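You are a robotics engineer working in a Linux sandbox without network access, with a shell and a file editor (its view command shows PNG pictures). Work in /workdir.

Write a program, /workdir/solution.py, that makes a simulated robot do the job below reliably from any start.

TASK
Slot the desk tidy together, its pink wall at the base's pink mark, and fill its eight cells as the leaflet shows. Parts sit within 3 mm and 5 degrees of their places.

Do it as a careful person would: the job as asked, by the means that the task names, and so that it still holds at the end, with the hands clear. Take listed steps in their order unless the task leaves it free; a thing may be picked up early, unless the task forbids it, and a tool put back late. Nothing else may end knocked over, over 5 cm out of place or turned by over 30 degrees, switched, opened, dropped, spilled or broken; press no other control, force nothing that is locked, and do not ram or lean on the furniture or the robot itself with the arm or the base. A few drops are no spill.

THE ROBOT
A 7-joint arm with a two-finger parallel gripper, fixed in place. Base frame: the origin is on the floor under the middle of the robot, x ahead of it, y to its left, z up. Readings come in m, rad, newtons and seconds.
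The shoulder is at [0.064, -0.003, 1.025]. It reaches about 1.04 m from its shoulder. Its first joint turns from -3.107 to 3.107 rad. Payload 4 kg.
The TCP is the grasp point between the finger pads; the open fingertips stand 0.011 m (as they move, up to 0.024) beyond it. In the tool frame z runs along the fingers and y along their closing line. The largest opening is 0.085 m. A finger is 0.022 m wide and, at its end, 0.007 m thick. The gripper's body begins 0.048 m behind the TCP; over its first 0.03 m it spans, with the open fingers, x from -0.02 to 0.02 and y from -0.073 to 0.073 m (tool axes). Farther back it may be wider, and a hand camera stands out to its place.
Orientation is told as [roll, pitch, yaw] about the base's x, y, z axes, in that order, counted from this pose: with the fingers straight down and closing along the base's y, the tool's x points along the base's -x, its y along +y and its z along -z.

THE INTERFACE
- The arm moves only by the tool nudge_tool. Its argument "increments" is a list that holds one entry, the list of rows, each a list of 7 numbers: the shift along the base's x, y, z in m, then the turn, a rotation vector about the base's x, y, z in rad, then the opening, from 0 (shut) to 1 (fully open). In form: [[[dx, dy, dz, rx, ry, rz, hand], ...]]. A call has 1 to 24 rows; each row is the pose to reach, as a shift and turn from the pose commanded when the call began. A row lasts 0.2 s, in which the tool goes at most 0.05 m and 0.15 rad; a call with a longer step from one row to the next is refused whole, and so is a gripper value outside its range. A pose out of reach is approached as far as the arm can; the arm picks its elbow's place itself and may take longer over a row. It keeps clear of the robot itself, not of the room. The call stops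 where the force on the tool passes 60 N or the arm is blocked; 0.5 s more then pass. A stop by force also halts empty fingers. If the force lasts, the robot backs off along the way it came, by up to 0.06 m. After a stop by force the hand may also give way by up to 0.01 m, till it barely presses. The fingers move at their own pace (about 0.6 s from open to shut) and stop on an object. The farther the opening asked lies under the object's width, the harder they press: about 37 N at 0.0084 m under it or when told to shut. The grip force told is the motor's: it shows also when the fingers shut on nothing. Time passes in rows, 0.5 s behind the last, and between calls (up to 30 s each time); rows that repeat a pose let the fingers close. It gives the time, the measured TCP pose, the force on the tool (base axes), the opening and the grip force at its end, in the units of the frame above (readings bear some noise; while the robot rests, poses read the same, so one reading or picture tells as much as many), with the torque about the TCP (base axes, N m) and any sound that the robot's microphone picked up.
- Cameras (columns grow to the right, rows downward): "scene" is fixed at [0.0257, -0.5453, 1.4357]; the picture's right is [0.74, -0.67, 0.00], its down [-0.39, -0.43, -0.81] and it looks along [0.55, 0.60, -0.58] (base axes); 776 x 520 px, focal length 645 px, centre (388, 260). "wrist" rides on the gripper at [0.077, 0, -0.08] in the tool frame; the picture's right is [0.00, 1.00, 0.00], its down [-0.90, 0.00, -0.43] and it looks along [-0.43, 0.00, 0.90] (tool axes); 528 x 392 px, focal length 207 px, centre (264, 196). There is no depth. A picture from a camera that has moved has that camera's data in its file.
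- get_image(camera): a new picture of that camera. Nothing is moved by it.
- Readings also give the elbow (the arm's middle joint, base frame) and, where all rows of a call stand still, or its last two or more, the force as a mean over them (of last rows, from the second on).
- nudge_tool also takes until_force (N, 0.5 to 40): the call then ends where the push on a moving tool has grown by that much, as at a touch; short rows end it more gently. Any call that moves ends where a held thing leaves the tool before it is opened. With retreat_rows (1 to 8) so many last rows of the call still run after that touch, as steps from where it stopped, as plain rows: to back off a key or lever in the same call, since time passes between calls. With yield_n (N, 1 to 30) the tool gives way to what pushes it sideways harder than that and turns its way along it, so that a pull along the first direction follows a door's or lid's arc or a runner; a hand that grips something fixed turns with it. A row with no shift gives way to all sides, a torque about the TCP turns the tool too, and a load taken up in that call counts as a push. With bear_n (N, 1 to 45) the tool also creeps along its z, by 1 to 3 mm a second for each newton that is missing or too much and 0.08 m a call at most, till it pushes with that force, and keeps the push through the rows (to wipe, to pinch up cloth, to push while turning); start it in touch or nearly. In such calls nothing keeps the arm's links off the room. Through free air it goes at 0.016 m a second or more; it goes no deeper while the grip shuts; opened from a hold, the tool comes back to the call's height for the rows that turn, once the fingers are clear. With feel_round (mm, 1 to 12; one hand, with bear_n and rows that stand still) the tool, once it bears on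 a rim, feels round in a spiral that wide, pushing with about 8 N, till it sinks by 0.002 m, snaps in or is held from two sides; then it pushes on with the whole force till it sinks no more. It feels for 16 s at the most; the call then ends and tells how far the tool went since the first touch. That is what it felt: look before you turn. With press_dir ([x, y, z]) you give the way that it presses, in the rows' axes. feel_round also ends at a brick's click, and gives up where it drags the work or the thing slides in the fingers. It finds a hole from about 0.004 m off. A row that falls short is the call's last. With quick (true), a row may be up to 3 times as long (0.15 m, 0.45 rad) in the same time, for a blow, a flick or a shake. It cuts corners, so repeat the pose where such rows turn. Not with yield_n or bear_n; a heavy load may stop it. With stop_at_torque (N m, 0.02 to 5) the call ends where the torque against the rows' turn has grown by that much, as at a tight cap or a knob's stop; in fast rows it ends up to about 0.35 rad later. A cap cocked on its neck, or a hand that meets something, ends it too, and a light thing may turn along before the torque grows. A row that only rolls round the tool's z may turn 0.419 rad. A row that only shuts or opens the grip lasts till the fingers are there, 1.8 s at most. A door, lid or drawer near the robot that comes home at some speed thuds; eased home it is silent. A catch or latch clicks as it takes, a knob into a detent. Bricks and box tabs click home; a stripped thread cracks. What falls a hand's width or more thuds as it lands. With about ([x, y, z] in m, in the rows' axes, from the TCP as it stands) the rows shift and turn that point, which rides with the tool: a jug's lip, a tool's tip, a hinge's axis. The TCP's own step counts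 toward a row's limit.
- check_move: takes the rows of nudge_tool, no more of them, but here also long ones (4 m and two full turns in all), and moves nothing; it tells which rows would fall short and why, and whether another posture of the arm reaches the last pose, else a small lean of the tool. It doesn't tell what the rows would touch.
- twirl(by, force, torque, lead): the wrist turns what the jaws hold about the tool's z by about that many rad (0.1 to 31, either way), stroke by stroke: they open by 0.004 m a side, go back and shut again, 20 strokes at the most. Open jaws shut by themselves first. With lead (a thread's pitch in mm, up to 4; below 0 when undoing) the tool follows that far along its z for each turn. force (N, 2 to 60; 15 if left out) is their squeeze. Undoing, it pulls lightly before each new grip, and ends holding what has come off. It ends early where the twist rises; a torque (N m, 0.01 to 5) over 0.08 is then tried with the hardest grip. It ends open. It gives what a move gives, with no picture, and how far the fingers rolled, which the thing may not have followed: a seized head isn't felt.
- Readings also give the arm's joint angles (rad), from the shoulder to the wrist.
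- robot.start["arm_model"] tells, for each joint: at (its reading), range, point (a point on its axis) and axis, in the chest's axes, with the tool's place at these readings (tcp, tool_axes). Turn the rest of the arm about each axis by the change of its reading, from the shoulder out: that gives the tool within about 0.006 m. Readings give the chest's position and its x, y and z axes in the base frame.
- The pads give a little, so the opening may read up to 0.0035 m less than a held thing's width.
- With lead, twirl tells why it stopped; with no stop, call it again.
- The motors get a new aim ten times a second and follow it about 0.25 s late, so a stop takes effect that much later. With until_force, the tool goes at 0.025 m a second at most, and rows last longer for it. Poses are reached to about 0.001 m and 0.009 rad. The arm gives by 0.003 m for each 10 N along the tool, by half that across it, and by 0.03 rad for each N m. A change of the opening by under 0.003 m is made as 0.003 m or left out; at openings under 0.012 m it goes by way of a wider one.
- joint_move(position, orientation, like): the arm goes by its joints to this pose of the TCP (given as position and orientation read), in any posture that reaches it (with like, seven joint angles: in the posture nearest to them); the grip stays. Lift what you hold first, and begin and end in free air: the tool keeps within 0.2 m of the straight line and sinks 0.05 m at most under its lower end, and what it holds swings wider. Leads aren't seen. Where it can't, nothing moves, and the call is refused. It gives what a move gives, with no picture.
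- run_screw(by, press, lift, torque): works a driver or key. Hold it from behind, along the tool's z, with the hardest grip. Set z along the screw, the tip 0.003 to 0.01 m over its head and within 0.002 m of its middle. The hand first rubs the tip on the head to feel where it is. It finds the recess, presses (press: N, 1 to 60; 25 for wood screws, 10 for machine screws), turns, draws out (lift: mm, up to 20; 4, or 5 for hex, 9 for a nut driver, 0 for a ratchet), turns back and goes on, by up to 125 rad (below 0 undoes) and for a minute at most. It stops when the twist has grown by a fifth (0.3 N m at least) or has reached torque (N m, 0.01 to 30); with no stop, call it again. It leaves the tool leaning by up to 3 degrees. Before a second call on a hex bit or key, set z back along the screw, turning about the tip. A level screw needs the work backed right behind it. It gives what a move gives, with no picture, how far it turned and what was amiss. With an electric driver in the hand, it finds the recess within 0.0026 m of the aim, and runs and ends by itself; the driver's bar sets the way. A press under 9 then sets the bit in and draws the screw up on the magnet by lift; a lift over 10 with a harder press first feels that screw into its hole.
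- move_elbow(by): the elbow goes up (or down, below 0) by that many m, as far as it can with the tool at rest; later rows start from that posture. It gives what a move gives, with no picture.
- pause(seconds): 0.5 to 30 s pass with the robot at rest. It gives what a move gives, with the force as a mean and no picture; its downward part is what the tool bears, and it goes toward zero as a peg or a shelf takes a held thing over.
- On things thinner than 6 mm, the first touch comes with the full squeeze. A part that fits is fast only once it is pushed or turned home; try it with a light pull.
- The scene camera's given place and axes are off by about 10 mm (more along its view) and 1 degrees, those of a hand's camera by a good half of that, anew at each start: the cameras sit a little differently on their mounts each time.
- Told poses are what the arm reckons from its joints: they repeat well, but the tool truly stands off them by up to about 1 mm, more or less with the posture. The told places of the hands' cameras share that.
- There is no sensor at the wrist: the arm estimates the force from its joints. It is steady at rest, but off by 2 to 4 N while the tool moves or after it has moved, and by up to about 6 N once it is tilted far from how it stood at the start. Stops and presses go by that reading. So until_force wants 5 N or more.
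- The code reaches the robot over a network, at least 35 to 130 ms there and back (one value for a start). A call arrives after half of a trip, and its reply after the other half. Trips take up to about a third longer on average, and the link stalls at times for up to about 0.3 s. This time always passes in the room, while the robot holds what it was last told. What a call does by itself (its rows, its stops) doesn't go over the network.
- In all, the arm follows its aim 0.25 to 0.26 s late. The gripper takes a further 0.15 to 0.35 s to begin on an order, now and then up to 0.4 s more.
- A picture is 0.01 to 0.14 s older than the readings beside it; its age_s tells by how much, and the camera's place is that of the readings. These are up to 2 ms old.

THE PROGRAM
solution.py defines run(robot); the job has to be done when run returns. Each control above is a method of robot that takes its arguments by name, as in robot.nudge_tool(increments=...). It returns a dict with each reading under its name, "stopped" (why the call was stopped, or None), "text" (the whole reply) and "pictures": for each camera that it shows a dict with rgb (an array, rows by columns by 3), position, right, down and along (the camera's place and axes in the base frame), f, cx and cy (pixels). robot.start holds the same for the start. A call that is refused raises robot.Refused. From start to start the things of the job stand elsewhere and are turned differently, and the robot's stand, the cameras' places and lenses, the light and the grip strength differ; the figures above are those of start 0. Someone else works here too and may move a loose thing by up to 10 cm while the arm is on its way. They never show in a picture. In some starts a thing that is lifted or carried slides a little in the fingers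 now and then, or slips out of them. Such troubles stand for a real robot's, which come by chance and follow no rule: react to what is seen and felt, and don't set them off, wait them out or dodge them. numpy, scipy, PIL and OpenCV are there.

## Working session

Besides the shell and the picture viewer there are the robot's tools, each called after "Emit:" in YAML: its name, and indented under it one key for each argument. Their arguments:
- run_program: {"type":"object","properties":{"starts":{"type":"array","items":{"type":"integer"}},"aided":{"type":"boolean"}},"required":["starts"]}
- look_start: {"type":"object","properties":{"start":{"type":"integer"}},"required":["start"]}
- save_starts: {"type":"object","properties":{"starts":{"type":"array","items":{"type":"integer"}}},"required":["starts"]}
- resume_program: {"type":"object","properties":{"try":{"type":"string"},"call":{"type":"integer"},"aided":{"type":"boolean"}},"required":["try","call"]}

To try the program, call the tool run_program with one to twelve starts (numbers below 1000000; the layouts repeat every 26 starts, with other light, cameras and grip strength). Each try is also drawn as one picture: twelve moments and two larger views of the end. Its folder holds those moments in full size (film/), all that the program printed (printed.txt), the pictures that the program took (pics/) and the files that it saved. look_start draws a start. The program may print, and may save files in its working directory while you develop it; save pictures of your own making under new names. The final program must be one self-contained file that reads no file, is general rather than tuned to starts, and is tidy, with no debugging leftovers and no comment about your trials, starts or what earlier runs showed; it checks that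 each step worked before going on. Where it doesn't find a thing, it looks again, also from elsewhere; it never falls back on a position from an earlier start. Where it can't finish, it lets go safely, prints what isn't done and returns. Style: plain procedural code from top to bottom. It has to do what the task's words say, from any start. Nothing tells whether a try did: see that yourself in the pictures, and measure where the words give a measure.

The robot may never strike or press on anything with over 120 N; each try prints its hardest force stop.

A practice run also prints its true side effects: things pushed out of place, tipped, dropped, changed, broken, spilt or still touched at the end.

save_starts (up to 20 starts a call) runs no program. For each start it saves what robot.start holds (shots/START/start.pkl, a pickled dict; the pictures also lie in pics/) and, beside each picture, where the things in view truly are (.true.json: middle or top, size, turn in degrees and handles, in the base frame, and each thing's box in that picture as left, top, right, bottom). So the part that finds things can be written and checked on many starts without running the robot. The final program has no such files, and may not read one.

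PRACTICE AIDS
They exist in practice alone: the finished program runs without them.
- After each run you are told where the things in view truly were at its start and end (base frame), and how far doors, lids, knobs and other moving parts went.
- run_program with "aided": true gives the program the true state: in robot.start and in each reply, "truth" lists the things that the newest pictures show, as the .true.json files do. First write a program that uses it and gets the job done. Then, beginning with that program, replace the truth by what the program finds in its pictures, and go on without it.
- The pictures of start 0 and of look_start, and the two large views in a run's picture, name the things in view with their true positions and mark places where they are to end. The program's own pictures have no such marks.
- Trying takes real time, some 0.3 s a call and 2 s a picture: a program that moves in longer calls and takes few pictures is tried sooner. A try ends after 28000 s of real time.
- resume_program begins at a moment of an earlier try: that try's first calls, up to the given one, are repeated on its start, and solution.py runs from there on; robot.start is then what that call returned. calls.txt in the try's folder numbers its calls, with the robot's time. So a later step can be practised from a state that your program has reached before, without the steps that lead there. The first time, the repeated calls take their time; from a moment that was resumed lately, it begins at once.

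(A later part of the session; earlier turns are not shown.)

View /workdir/v/g1.png

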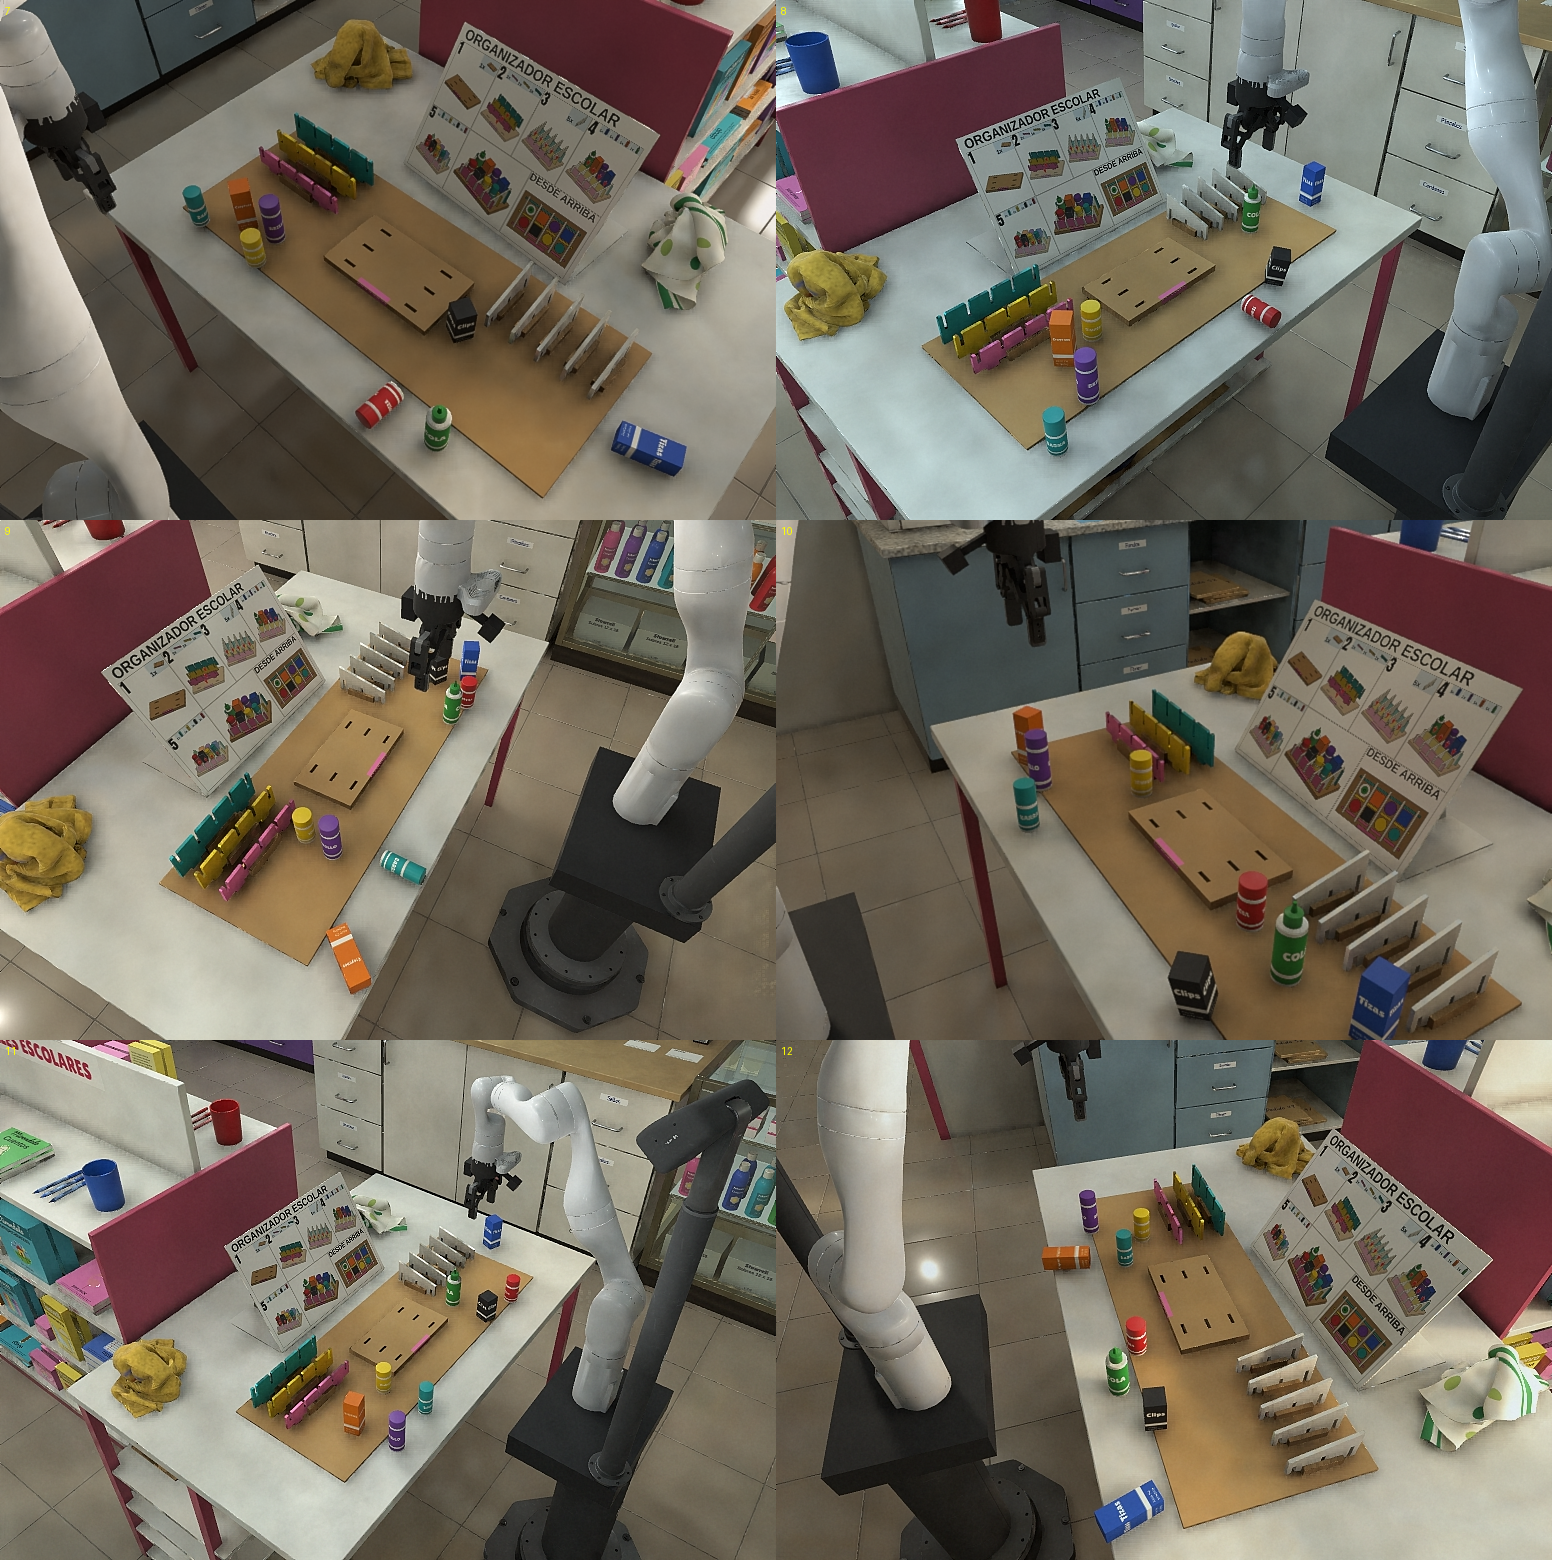

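View /workdir/v/g2.png

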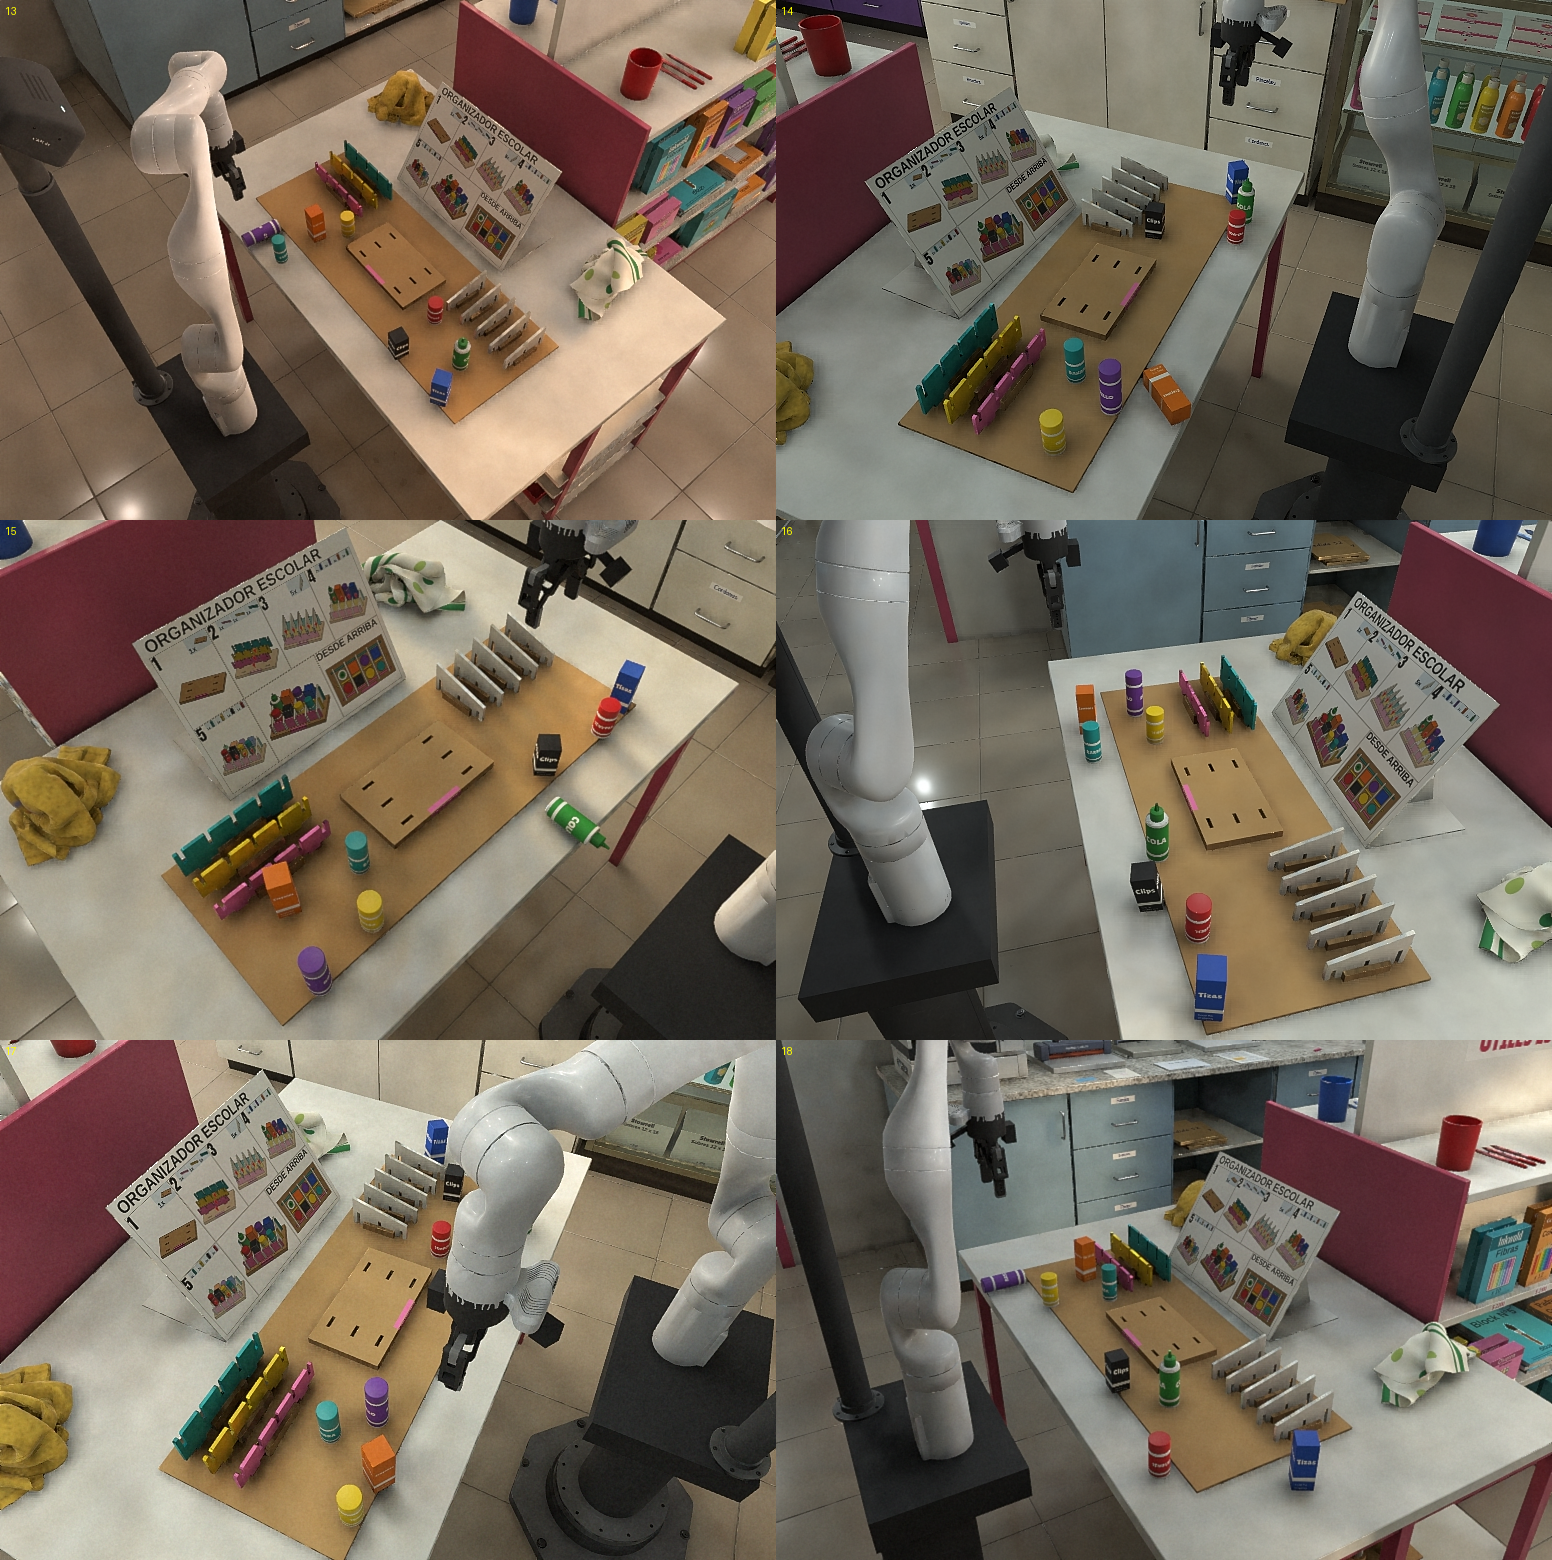

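```bash
cd /workdir; python3 -c "
import json,pickle
names={}
for s in range(26):
    for c in ('scene','wrist'):
        j=json.load(open(f'shots/{s}/pics/000_{c}.true.json'))
        for t in j['things']:
            names.setdefault(t['name'],[]).append((s,c,t))
        if set(j)-{'time_s','things'}: print(j.keys())
for n,l in names.items():
    print(n,len(l), set(tuple(t['size']) for _,_,t in l), set(k for _,_,t in l for k in t))
    if len(l)<20:
        for x in l: print('    ',x)
"
```

```text
long pink wall 52 {(0.216, 0.006, 0.049)} {'name', 'yaw', 'foot_top_z', 'tilt', 'box', 'centre', 'size'}
long yellow wall 52 {(0.216, 0.006, 0.061)} {'name', 'yaw', 'foot_top_z', 'tilt', 'box', 'centre', 'size'}
long teal wall 52 {(0.216, 0.006, 0.073)} {'name', 'yaw', 'foot_top_z', 'tilt', 'box', 'centre', 'size'}
white cross wall 260 {(0.006, 0.12, 0.067)} {'name', 'yaw', 'foot_top_z', 'tilt', 'box', 'centre', 'size'}
green glue bottle 50 {(0.036, 0.036, 0.115)} {'name', 'yaw', 'foot_top_z', 'tilt', 'box', 'centre', 'size'}
orange crayon box 52 {(0.036, 0.036, 0.1)} {'name', 'yaw', 'foot_top_z', 'tilt', 'box', 'centre', 'size'}
purple glitter tube 52 {(0.036, 0.036, 0.1)} {'name', 'yaw', 'foot_top_z', 'tilt', 'box', 'centre', 'size'}
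blue chalk box 52 {(0.036, 0.036, 0.094)} {'name', 'yaw', 'foot_top_z', 'tilt', 'box', 'centre', 'size'}
red poster paint pot 52 {(0.036, 0.036, 0.072)} {'name', 'yaw', 'foot_top_z', 'tilt', 'box', 'centre', 'size'}
black clip box 52 {(0.036, 0.036, 0.072)} {'name', 'yaw', 'foot_top_z', 'tilt', 'box', 'centre', 'size'}
yellow poster paint pot 52 {(0.036, 0.036, 0.072)} {'name', 'yaw', 'foot_top_z', 'tilt', 'box', 'centre', 'size'}
teal glue stick 52 {(0.033, 0.033, 0.082)} {'name', 'yaw', 'foot_top_z', 'tilt', 'box', 'centre', 'size'}
desk tidy base 2 {(0.24, 0.136, 0.015)} {'name', 'yaw', 'foot_top_z', 'tilt', 'box', 'centre', 'size'}
     (17, 'scene', {'name': 'desk tidy base', 'centre': [0.585, 0.16, 0.753], 'size': [0.24, 0.136, 0.015], 'yaw': -90.0, 'tilt': 0, 'foot_top_z': [0.746, 0.761], 'box': [308, 207, 433, 331]})
     (17, 'wrist', {'name': 'desk tidy base', 'centre': [0.585, 0.16, 0.753], 'size': [0.24, 0.136, 0.015], 'yaw': -90.0, 'tilt': 0, 'foot_top_z': [0.746, 0.761], 'box': [108, 233, 239, 289]})
```

Emit:
look_start:
  start: 17

```text
clock: 0.0
position: [0.358, 0.3408, 0.9909]
orientation: [0.0, 0.0, 0.0]
contact_force: [0.0, 0.0, 0.0]
ft_torque: [0.0, 0.0, 0.0]
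grip_width: 0.0853
grasp_force: 0.0
joint angles: [0.763, 0.394, -0.126, 1.548, 0.052, 1.203, 2.244]
elbow: [0.18, 0.1068, 1.413]
chest position: [-0.0001, 0.0, 1.0247]
chest axes: [[1.0, 0.0, 0.0], [0.0, 1.0, 0.0], [0.0, 0.0, 1.0]]
pictures: runs/003_start17/pics/000_scene.png, runs/003_start17/pics/000_wrist.png
```

View /workdir/runs/003_start17/pics/000_scene.png

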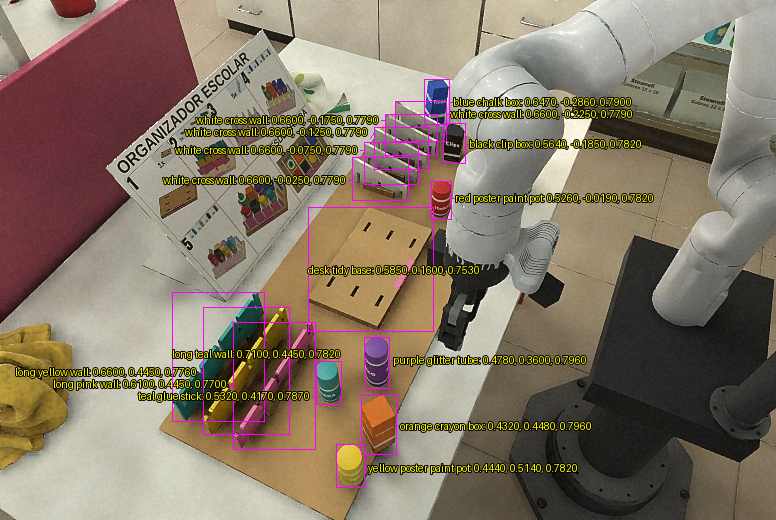

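```bash
cd /workdir; ls -R runs | head -30; python3 -c "
from PIL import Image
W=Image.new('RGB',(1500,1400))
W.paste(Image.open('shots/10/pics/000_scene.png').crop((440,60,776,370)).resize((336*4,310*4),Image.LANCZOS),(0,0))
W.save('v/a.png')
"
```

```text
runs:
003_start17

runs/003_start17:
pics

runs/003_start17/pics:
000_scene.json
000_scene.png
000_wrist.json
000_wrist.png
```

View /workdir/v/a.png

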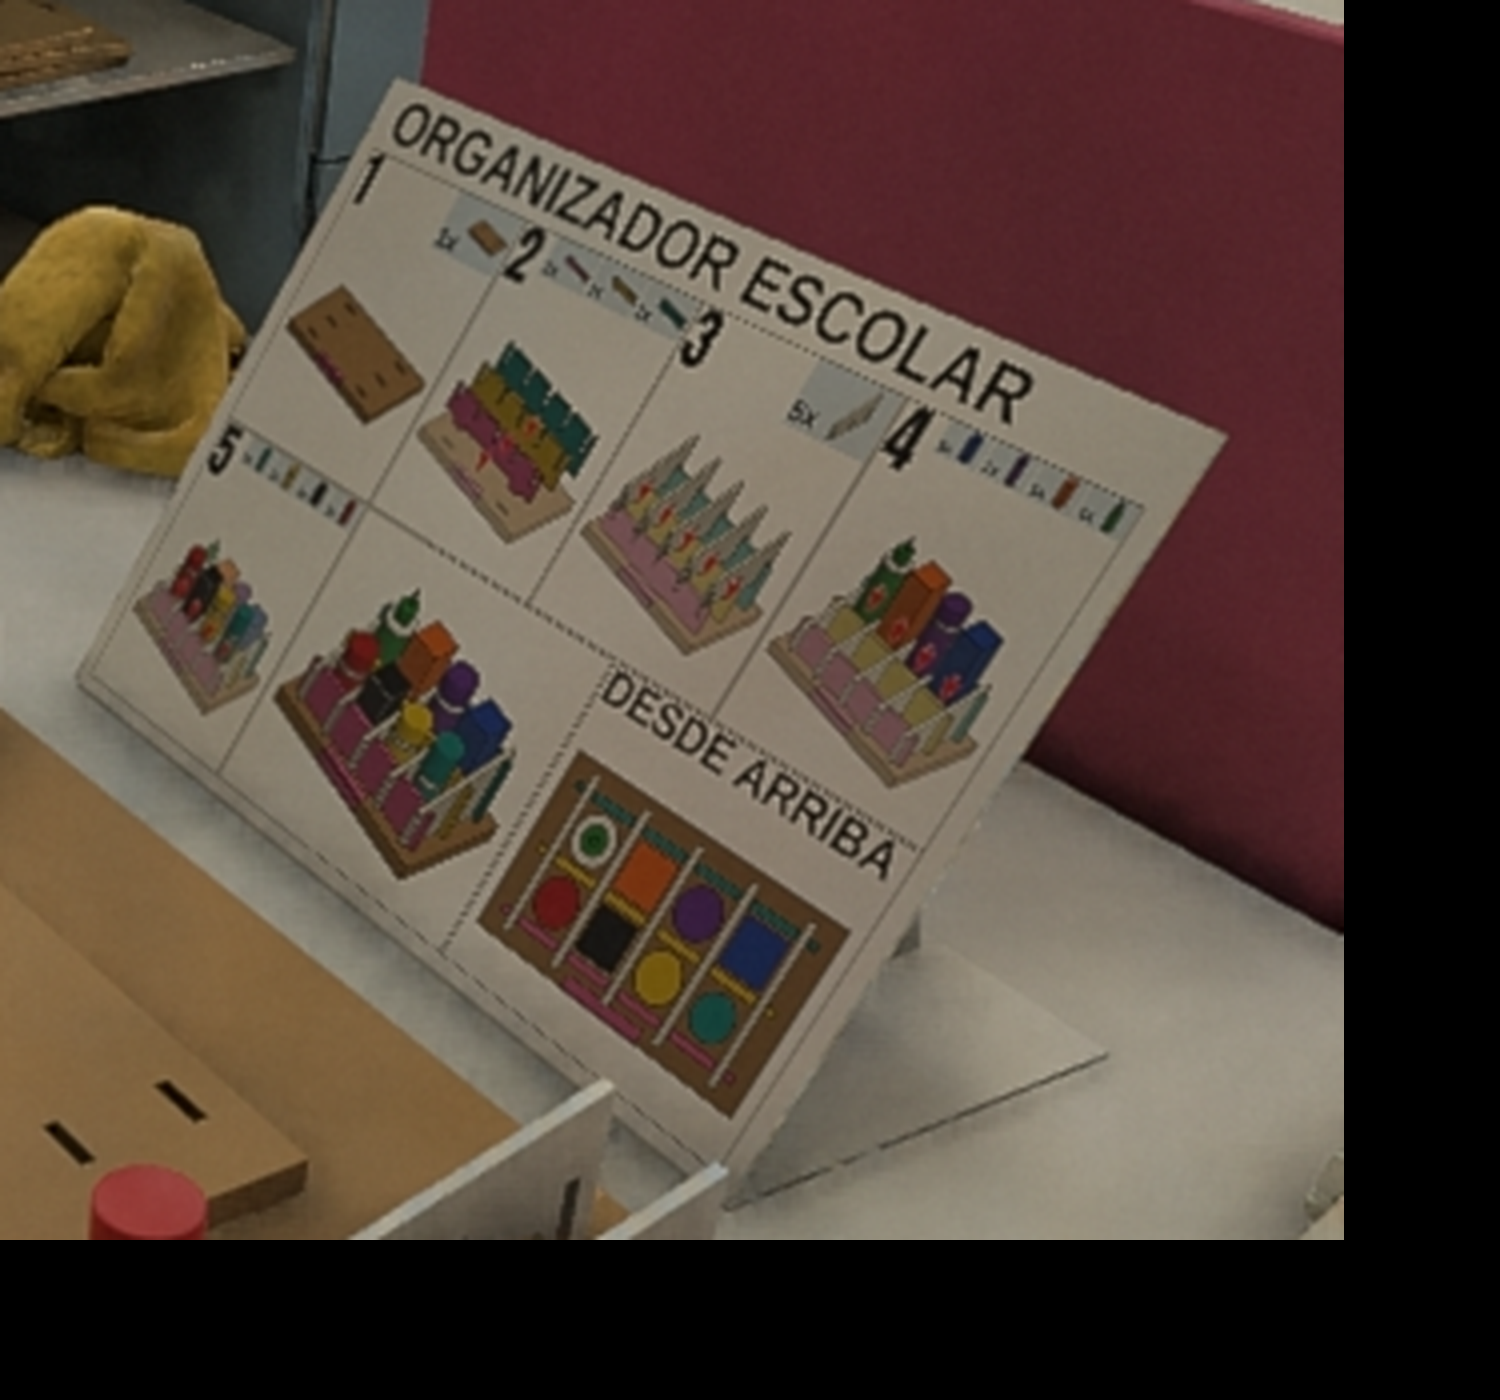

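```bash
cd /workdir; cat > leaf.py <<'E'
import json,pickle,numpy as np,cv2
tiles=[]
for s in range(26):
    d=pickle.load(open(f'shots/{s}/start.pkl','rb'))
    print(s,d['position'],d['joint angles'])
    P=d['pictures']['scene']
    T=json.load(open(f'shots/{s}/pics/000_scene.true.json'))['things']
    pk=[t for t in T if 'pink wall' in t['name']][0]['centre']
    o=np.array([pk[0]+0.14,pk[1]-0.285,0.74])
    a=np.radians(55)
    u,v=np.meshgrid(np.linspace(0.05,-0.25,250),np.linspace(0.2,-0.02,184))
    X=o+u[...,None]*np.array([0,1,0])+v[...,None]*np.array([np.cos(a),0,np.sin(a)])
    D=X-P['position']; z=D@P['along']
    mx=(P['cx']+P['f']*(D@P['right'])/z).astype('f'); my=(P['cy']+P['f']*(D@P['down'])/z).astype('f')
    tiles.append(cv2.remap(P['rgb'],mx,my,cv2.INTER_CUBIC))
while len(tiles)%6: tiles.append(tiles[0]*0)
W=np.vstack([np.hstack(tiles[i:i+6]) for i in range(0,len(tiles),6)])
cv2.imwrite('v/a.png',W[...,::-1])
E
python3 leaf.py
```

```text
0 [0.3466, 0.3539, 1.0661] [0.935, 0.347, 0.072, 1.367, -0.026, 1.428, 2.279]
1 [0.4322, 0.0457, 1.0799] [-0.813, 0.478, -1.436, 1.553, 0.476, 1.524, 2.512]
2 [0.4398, -0.134, 1.0687] [-0.019, 0.229, 0.417, 1.539, -0.094, 1.395, -2.697]
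3 [0.2368, 0.3482, 1.0545] [1.084, 0.204, -0.017, 1.6, 0.003, 1.337, 2.042]
4 [0.4121, -0.2036, 1.0945] [-0.072, 0.241, 0.602, 1.461, -0.136, 1.482, -2.468]
5 [0.3738, 0.2944, 1.0657] [0.648, 0.297, -0.141, 1.445, 0.042, 1.403, 2.351]
6 [0.4564, 0.0413, 1.0634] [-0.656, 0.401, -1.105, 1.531, 0.361, 1.431, 2.674]
7 [0.2847, 0.3608, 1.0606] [0.953, 0.283, -0.079, 1.477, 0.023, 1.382, 2.108]
8 [0.517, 0.0184, 1.0318] [-0.623, 0.628, -1.183, 1.419, 0.579, 1.471, 2.595]
9 [0.4647, 0.1578, 1.0567] [-0.19, 0.422, -0.852, 1.438, 0.318, 1.422, 2.478]
10 [0.4573, 0.2502, 1.0573] [0.325, 0.415, -0.368, 1.325, 0.148, 1.428, 2.456]
11 [0.5042, -0.2026, 0.9862] [-0.019, 0.52, 0.665, 1.454, -0.326, 1.278, -2.429]
12 [0.4258, 0.3307, 1.0654] [0.67, 0.447, -0.099, 1.223, 0.04, 1.475, 2.374]
13 [0.2998, 0.3547, 1.0264] [0.932, 0.307, -0.054, 1.555, 0.017, 1.278, 2.154]
14 [0.4344, -0.2502, 1.0719] [-0.175, 0.363, 0.623, 1.384, -0.209, 1.459, -2.351]
15 [0.5387, -0.0751, 1.019] [0.312, 0.504, 0.771, 1.4, -0.351, 1.375, -2.679]
16 [0.338, 0.3691, 1.0212] [0.876, 0.387, -0.068, 1.454, 0.026, 1.299, 2.196]
17 [0.358, 0.3408, 0.9909] [0.763, 0.394, -0.126, 1.548, 0.052, 1.203, 2.244]
18 [0.2891, 0.3584, 1.0432] [0.981, 0.29, -0.021, 1.524, 0.005, 1.328, 2.14]
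19 [0.4676, -0.277, 1.0206] [-0.302, 0.478, 0.485, 1.354, -0.222, 1.361, -2.354]
20 [0.4501, 0.0934, 1.0943] [-0.557, 0.436, -1.218, 1.436, 0.408, 1.548, 2.503]
21 [0.3298, 0.3061, 1.0063] [0.752, 0.281, -0.122, 1.662, 0.037, 1.201, 2.258]
22 [0.4577, 0.1226, 1.0925] [-0.375, 0.408, -1.028, 1.396, 0.346, 1.529, 2.513]
23 [0.5437, 0.0094, 1.0011] [-0.501, 0.611, -0.909, 1.398, 0.482, 1.365, 2.724]
24 [0.2567, 0.3814, 1.0482] [1.087, 0.295, -0.005, 1.499, 0.002, 1.347, 2.049]
25 [0.3996, -0.291, 1.0094] [-0.565, 0.361, 0.208, 1.536, -0.077, 1.253, -2.354]
```

View /workdir/v/a.png

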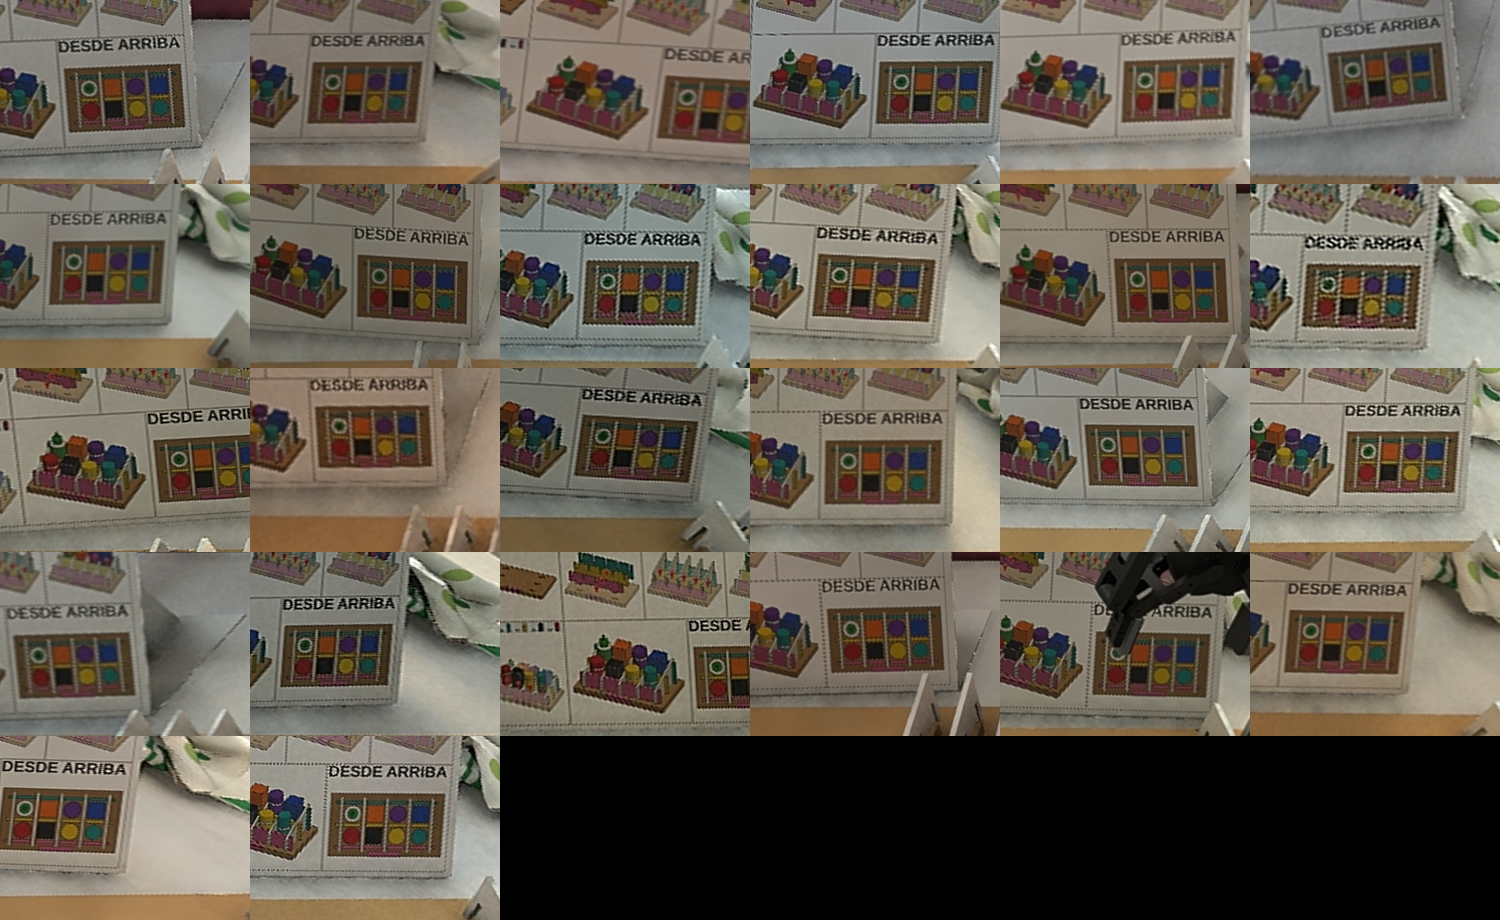

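```bash
cd /workdir; cat > solution.py <<'E'
import numpy as np, pickle, time
from scipy.spatial.transform import Rotation as Rot
R0=np.diag([-1.,1,-1])
def Rof(rpy): return Rot.from_euler('xyz',rpy).as_matrix()@R0
class S: pass
def run(robot):
    s=S(); s.r=robot.start; s.hand=1.0; s.log=[]
    def go(p,rpy,hand=None,step=0.04):
        if hand is not None: s.hand=hand
        p0=np.array(s.r['position']); Rc=Rof(s.r['orientation'])
        d=np.array(p)-p0; rv=Rot.from_matrix(Rof(rpy)@Rc.T).as_rotvec()
        n=int(max(1,np.ceil(np.linalg.norm(d)/step),np.ceil(np.linalg.norm(rv)/0.14)))
        rows=[[*(d*k/n),*(rv*k/n),s.hand] for k in range(1,n+1)]
        s.r=robot.nudge_tool(increments=[[[float(x) for x in r] for r in rows]])
        print('go',np.round(p,4),np.round(rpy,3),'->',s.r['position'],s.r['orientation'],s.r['joint angles'],s.r['stopped'],s.r['clock'],s.r['contact_force'],list(s.r.get('pictures',{})))
    def pic(c='wrist'):
        r=robot.get_image(camera=c); s.log.append((c,r['pictures'][c],dict((k,v) for k,v in s.r.items() if k!='pictures'),r.get('truth')))
        return r
    T=robot.start['truth']
    print(T)
    if isinstance(T,dict): T=T.get('things',T)
    bx,by=0.635,0.16
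    r=robot.joint_move(position=[bx-0.1,by,1.05],orientation=[0,0,np.pi],like=[0.3,0.5,0,1.3,0,1.3,0])
    print(r['text']); print(r.keys()); s.r=r
    r=pic(); print(r['text']); print(r.keys())
    pic('scene')
    go([bx-0.03,by,0.90],[0,0,np.pi]); print(s.r['text']); pic()
    go([bx-0.03,by,0.82],[0,0,np.pi]); pic(); pic('scene')
    go([bx,by,0.84],[0,0,np.pi/2]); pic(); pic('scene')
    go([bx,by,0.84],[0,0,np.pi/2],hand=0.07); pic()
    go([bx,by,0.84],[0,0,np.pi],hand=1)
    go([bx,by,0.84],[0,0,-np.pi/2]); pic(); pic('scene')
    go([bx,by,0.95],[0,0,-np.pi/2])
    go([0.71,0.445,0.95],[0,0,-np.pi/2]); pic()
    go([0.71,0.445,0.88],[0,0,-np.pi/2]); pic()
    go([0.70,0.445,0.95],[0,0,np.pi]); pic()
    go([0.70,0.445,0.88],[0,0,np.pi]); pic()
    go([0.74,0.445,0.88],[0,0,np.pi]); pic()
    go([0.60,0.2,0.97],[0,0,np.pi])
    go([0.70,-0.125,0.97],[0,0,np.pi]); pic()
    go([0.71,-0.125,0.88],[0,0,np.pi]); pic()
    go([0.71,-0.125,0.90],[0,0,np.pi/2]); pic()
    go([0.71,-0.04,0.87],[0,0,np.pi/2]); pic()
    go([0.71,-0.22,0.87],[0,0,np.pi/2]); pic()
    pickle.dump(s.log,open('log.pkl','wb'))
E
```

```text
(no output)
```

Emit:
run_program:
  starts: [0]
  aided: true

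```text
start 0: the program ran to its end; ended at 45 s after 39 calls; force stops 0; side effects: none; picture: runs/004_start0/film.png
truly, at the start (base frame, m): long pink wall middle [0.66, 0.445, 0.77], turned -90.0 degrees; long yellow wall middle [0.71, 0.445, 0.776], turned -90.0 degrees; long teal wall middle [0.76, 0.445, 0.782], turned -90.0 degrees; white cross wall middle [0.71, -0.025, 0.779], turned -90.0 degrees; white cross wall middle [0.71, -0.075, 0.779], turned -90.0 degrees; white cross wall middle [0.71, -0.125, 0.779], turned -90.0 degrees; white cross wall middle [0.71, -0.175, 0.779], turned -90.0 degrees; white cross wall middle [0.71, -0.225, 0.779], turned -90.0 degrees; green glue bottle middle [0.502, -0.096, 0.803], turned -174.0 degrees; orange crayon box middle [0.612, 0.441, 0.796], turned -40.0 degrees; purple glitter tube middle [0.48, 0.489, 0.796], turned 120.0 degrees; blue chalk box middle [0.572, -0.343, 0.758], turned 86.0 degrees; red poster paint pot middle [0.508, -0.186, 0.782], turned 123.0 degrees; black clip box middle [0.614, -0.134, 0.782], turned -11.0 degrees; yellow poster paint pot middle [0.413, 0.331, 0.758], turned -85.0 degrees; teal glue stick middle [0.616, 0.368, 0.787], turned 123.0 degrees
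truly, at the end (base frame, m): long pink wall middle [0.66, 0.445, 0.77], turned -90.0 degrees; long yellow wall middle [0.71, 0.445, 0.776], turned -90.0 degrees; long teal wall middle [0.76, 0.445, 0.782], turned -90.0 degrees; white cross wall middle [0.71, -0.025, 0.779], turned -90.0 degrees; white cross wall middle [0.71, -0.075, 0.779], turned -90.0 degrees; white cross wall middle [0.71, -0.125, 0.779], turned -90.0 degrees; white cross wall middle [0.71, -0.175, 0.779], turned -90.0 degrees; white cross wall middle [0.71, -0.225, 0.779], turned -90.0 degrees; green glue bottle middle [0.502, -0.096, 0.803], turned -174.0 degrees; blue chalk box middle [0.572, -0.343, 0.758], turned 86.0 degrees; red poster paint pot middle [0.508, -0.186, 0.782], turned 123.0 degrees; black clip box middle [0.614, -0.134, 0.782], turned -11.0 degrees; yellow poster paint pot middle [0.413, 0.331, 0.758], turned -85.0 degrees; teal glue stick middle [0.616, 0.368, 0.787], turned 123.0 degrees; tea towel middle [1.042, -0.191, 0.766], its own corners [[1.016, -0.214, 0.742], [1.178, -0.169, 0.74], [1.1, -0.246, 0.752], [0.902, -0.24, 0.741]], 17% lying open; desk tidy base middle [0.635, 0.16, 0.753], turned -90.0 degrees
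0.461, 1.147, -1.539] None 16.1 [0.2, -0.9, 0.2] []
go [0.635 0.16  0.84 ] [0.    0.    3.142] -> [0.635, 0.1601, 0.8398] [0.002, 0.001, 3.138] [0.358, 0.864, 0.176, 1.208, -0.15, 1.082, -0.175] None 19.2 [0.2, 1.3, 1.3] []
go [0.635 0.16  0.84 ] [ 0.     0.    -1.571] -> [0.6344, 0.1594, 0.8395] [0.003, 0.002, -1.569] [0.161, 0.876, -0.222, 1.201, 0.192, 1.08, 1.178] None 22.2 [-1.1, 0.8, 1.6] []
go [0.635 0.16  0.95 ] [ 0.     0.    -1.571] -> [0.6357, 0.1603, 0.9497] [0.002, 0.0, -1.573] [0.164, 0.778, -0.239, 1.025, 0.171, 1.354, 1.199] None 24.4 [-0.6, 0.4, 0.1] []
go [0.71  0.445 0.95 ] [ 0.     0.    -1.571] -> [0.6772, 0.3229, 0.9507] [0.0, 0.0, -1.573] [0.48, 1.239, -0.169, 0.021, 0.168, 1.881, 1.086] None 27.2 [0.1, -0.1, 0.0] []
go [0.71  0.445 0.88 ] [ 0.     0.    -1.571] -> [0.6774, 0.3272, 0.9472] [0.004, 0.002, -1.573] [0.483, 1.244, -0.168, 0.021, 0.168, 1.874, 1.08] None 28.5 [0.0, -0.3, 1.1] []
go [0.7   0.445 0.95 ] [0.    0.    3.142] -> [0.6769, 0.3313, 0.9461] [0.007, 0.004, -1.637] [0.49, 1.246, -0.166, 0.021, 0.166, 1.868, 1.012] None 29.5 [-0.3, -0.9, 0.8] []
go [0.7   0.445 0.88 ] [0.    0.    3.142] -> [0.6768, 0.338, 0.9424] [0.012, 0.007, -1.722] [0.497, 1.243, -0.152, 0.04, 0.152, 1.845, 0.915] None 30.8 [-0.1, -0.4, 1.1] []
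go [0.74  0.445 0.88 ] [0.    0.    3.142] -> [0.6779, 0.3412, 0.9391] [0.015, 0.01, -1.782] [0.503, 1.255, -0.148, 0.019, 0.15, 1.848, 0.853] None 32.0 [0.1, -0.1, 2.4] []
go [0.6  0.2  0.97] [0.    0.    3.142] -> [0.6006, 0.2004, 0.9696] [0.002, 0.002, 3.136] [0.379, 0.693, 0.052, 1.1, -0.031, 1.349, -0.339] None 35.0 [-0.9, 0.8, 0.4] []
go [ 0.7   -0.125  0.97 ] [0.    0.    3.142] -> [0.7, -0.1249, 0.9704] [-0.005, 0.0, -3.136] [-0.18, 0.932, 0.061, 0.627, -0.054, 1.585, 0.222] None 37.4 [-0.6, 0.3, -0.1] []
go [ 0.71  -0.125  0.88 ] [0.    0.    3.142] -> [0.7099, -0.1251, 0.8803] [0.005, 0.002, 3.136] [-0.169, 0.997, 0.063, 0.778, -0.049, 1.367, 0.208] None 38.7 [0.3, 0.1, 0.5] []
go [ 0.71  -0.125  0.9  ] [0.    0.    1.571] -> [0.7103, -0.1253, 0.8993] [-0.002, -0.002, 1.569] [-0.082, 0.995, 0.349, 0.745, -0.297, 1.436, -1.255] None 41.8 [-0.9, 0.3, 0.7] []
go [ 0.71 -0.04  0.87] [0.    0.    1.571] -> [0.71, -0.0399, 0.8695] [-0.002, 0.0, 1.569] [0.065, 0.979, 0.349, 0.876, -0.297, 1.323, -1.363] None 43.1 [0.0, -0.6, 0.8] []
go [ 0.71 -0.22  0.87] [0.    0.    1.571] -> [0.7095, -0.2198, 0.8704] [0.002, -0.003, 1.58] [-0.243, 1.1, 0.333, 0.602, -0.3, 1.47, -1.131] None 44.9 [0.1, -0.3, 0.7] []
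```

```bash
cd /workdir; ls runs/004_start0 runs/004_start0/pics; head -c 7000 runs/004_start0/printed.txt | tail -c 3800; cat runs/004_start0/calls.txt | head -20
```

```text
runs/004_start0:
calls.txt
film
film.png
log.pkl
pics
printed.txt
solution.py

runs/004_start0/pics:
000_scene.json
000_scene.png
000_wrist.json
000_wrist.png
003_wrist.json
003_wrist.png
004_scene.json
004_scene.png
006_wrist.json
006_wrist.png
008_wrist.json
008_wrist.png
009_scene.json
009_scene.png
011_wrist.json
011_wrist.png
012_scene.json
012_scene.png
014_wrist.json
014_wrist.png
018_wrist.json
018_wrist.png
019_scene.json
019_scene.png
022_wrist.json
022_wrist.png
025_wrist.json
025_wrist.png
027_wrist.json
027_wrist.png
029_wrist.json
029_wrist.png
031_wrist.json
031_wrist.png
035_wrist.json
035_wrist.png
037_wrist.json
037_wrist.png
040_wrist.json
040_wrist.png
042_wrist.json
042_wrist.png
044_wrist.json
044_wrist.png
on', 'orientation', 'contact_force', 'ft_torque', 'grip_width', 'grasp_force', 'joint angles', 'elbow', 'chest position', 'chest axes', 'truth', 'pictures'])
taken
dict_keys(['stopped', 'text', 'taken', 'truth', 'pictures'])
go [0.605 0.16  0.9  ] [0.    0.    3.142] -> [0.6049, 0.1596, 0.8996] [-0.002, -0.001, -3.141] [0.375, 0.731, 0.176, 1.265, -0.129, 1.155, -0.19] None 9.9 [-0.1, -0.3, 0.2] []
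clock: 9.9
position: [0.6049, 0.1596, 0.8996]
orientation: [-0.002, -0.001, -3.141]
contact_force: [-0.1, -0.3, 0.2]
ft_torque: [-0.3, 0.02, 0.19]
grip_width: 0.0851
grasp_force: 0.1
joint angles: [0.375, 0.731, 0.176, 1.265, -0.129, 1.155, -0.19]
elbow: [0.3252, 0.098, 1.3371]
joints allow a turn about the tool's z of: [3.316, -3.84]
chest position: [0.0, -0.0, 1.0247]
chest axes: [[1.0, 0.0, 0.0], [0.0, 1.0, 0.0], [0.0, 0.0, 1.0]]
go [0.605 0.16  0.82 ] [0.    0.    3.142] -> [0.605, 0.1599, 0.8198] [0.0, 0.0, 3.142] [0.37, 0.829, 0.161, 1.356, -0.143, 0.969, -0.18] None 11.2 [-0.6, -0.3, 0.4] []
go [0.635 0.16  0.84 ] [0.    0.    1.571] -> [0.6347, 0.1604, 0.8402] [0.001, 0.0, 1.571] [0.531, 0.904, 0.543, 1.213, -0.461, 1.147, -1.543] None 14.4 [0.1, -0.9, 0.1] []
go [0.635 0.16  0.84 ] [0.    0.    1.571] -> [0.6349, 0.16, 0.8407] [0.001, 0.0, 1.573] [0.529, 0.902, 0.541, 1.213, -0.461, 1.147, -1.539] None 16.1 [0.2, -0.9, 0.2] []
go [0.635 0.16  0.84 ] [0.    0.    3.142] -> [0.635, 0.1601, 0.8398] [0.002, 0.001, 3.138] [0.358, 0.864, 0.176, 1.208, -0.15, 1.082, -0.175] None 19.2 [0.2, 1.3, 1.3] []
go [0.635 0.16  0.84 ] [ 0.     0.    -1.571] -> [0.6344, 0.1594, 0.8395] [0.003, 0.002, -1.569] [0.161, 0.876, -0.222, 1.201, 0.192, 1.08, 1.178] None 22.2 [-1.1, 0.8, 1.6] []
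go [0.635 0.16  0.95 ] [ 0.     0.    -1.571] -> [0.6357, 0.1603, 0.9497] [0.002, 0.0, -1.573] [0.164, 0.778, -0.239, 1.025, 0.171, 1.354, 1.199] None 24.4 [-0.6, 0.4, 0.1] []
go [0.71  0.445 0.95 ] [ 0.     0.    -1.571] -> [0.6772, 0.3229, 0.9507] [0.0, 0.0, -1.573] [0.48, 1.239, -0.169, 0.021, 0.168, 1.881, 1.086] None 27.2 [0.1, -0.1, 0.0] []
go [0.71  0.445 0.88 ] [ 0.     0.    -1.571] -> [0.6774, 0.3272, 0.9472] [0.004, 0.002, -1.573] [0.483, 1.244, -0.168, 0.021, 0.168, 1.874, 1.08] None 28.5 [0.0, -0.3, 1.1] []
go [0.7   0.445 0.95 ] [0.    0.    3.142] -> [0.6769, 0.3313, 0.9461] [0.007, 0.004, -1.637] [0.49, 1.246, -0.166, 0.021, 0.166, 1.868, 1.012] None 29.5 [-0.3, -0.9, 0.8] []
go [0.7   0.445 0.88 ] [0.    0.    3.142] -> [0.6768, 0.338, 0.9424] [0.012, 0.007, -1.722] [0.497, 1.243, -0.152, 0.04, 0.152, 1.845, 0.915] None 30.8 [-0.1, -0.4, 1.1] []
go [0.74  0.445 0.88 ] [0.    0.    3.142] -> [0.6779, 0.3412, 0.9391] [0.015, 0.01, -1.782] [0.503, 1.255, -0.148, 0.019, 0.15, 1.848, 0.853] None 32.0 [0.1, -0.1, 2.4] []
go [0.6  0.2  0.97] [0.    0.    3.142] -> [0.6006, 0.2004, 0.9696] [0.002, 0.002, 3.136] [0.379, 0.693, 0.052, 1.1, -0.031, 1.349, -0.339] None 35.0 [-0.9, 0.8, 0.4] []
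go [ 0.7   -0.125  0.97 ] [0.    0.    3.142] -> [0.7, -0.1249, 0.9704] [-0.005, 0.0, -3.136] [-0.18, 0.932, 0.061, 0.627, -0.054, 1.585, 0.222] None 37.4 [-0.6, 0.3, -0.1] []
go [ 0.71  -0.125  0.88 ] [0.    0.    3.142] -> [0.7099, -0.1251, 0.8803] [0.005, 0.002, 3.136] [-0.169, 0.997, 0.063, 0.778, -0.049, 1.367, 0.208] None 38.7 [0.3, 0.1, 0.5] []
go [ 0.71  -0.125  0.9  ] [0.    0.    1.571] -> [0.7103, -0.1253, 0.8993] [-0.002, -0.002, 1.569] [-0.082, 0.995, 0.349, 0.745, -0.297, 1.436, -1.255] None 41.8 [-0.9, 0.3, 0.7] []
go [ 0.71 -0.04  0.87] [0.    0.    1.571] -> [0.71, -0.0399, 0.8695] [-0.002, 0.0, 1.569] [0.065, 0.979, 0.349, 0.876, -0.297, 1.323, -1.363] None 43.1 [0.0, -0.6, 0.8] []
go [ 0.71 -0.22  0.87] [0.    0.    1.571] -> [0.7095, -0.2198, 0.8704] [0.002, -0.003, 1.58] [-0.243, 1.1, 0.333, 0.602, -0.3, 1.47, -1.131] None 44.9 [0.1, -0.3, 0.7] []
1 8.1 s joint_move
2 8.2 s get_image
3 8.3 s get_image
4 9.9 s nudge_tool
5 10.0 s get_image
6 11.2 s nudge_tool
7 11.2 s get_image
8 11.4 s get_image
9 14.4 s nudge_tool
10 14.5 s get_image
11 14.6 s get_image
12 16.1 s nudge_tool
13 16.2 s get_image
14 19.2 s nudge_tool
15 22.2 s nudge_tool
16 22.3 s get_image
17 22.4 s get_image
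18 24.4 s nudge_tool
19 27.2 s nudge_tool
20 27.3 s get_image
```

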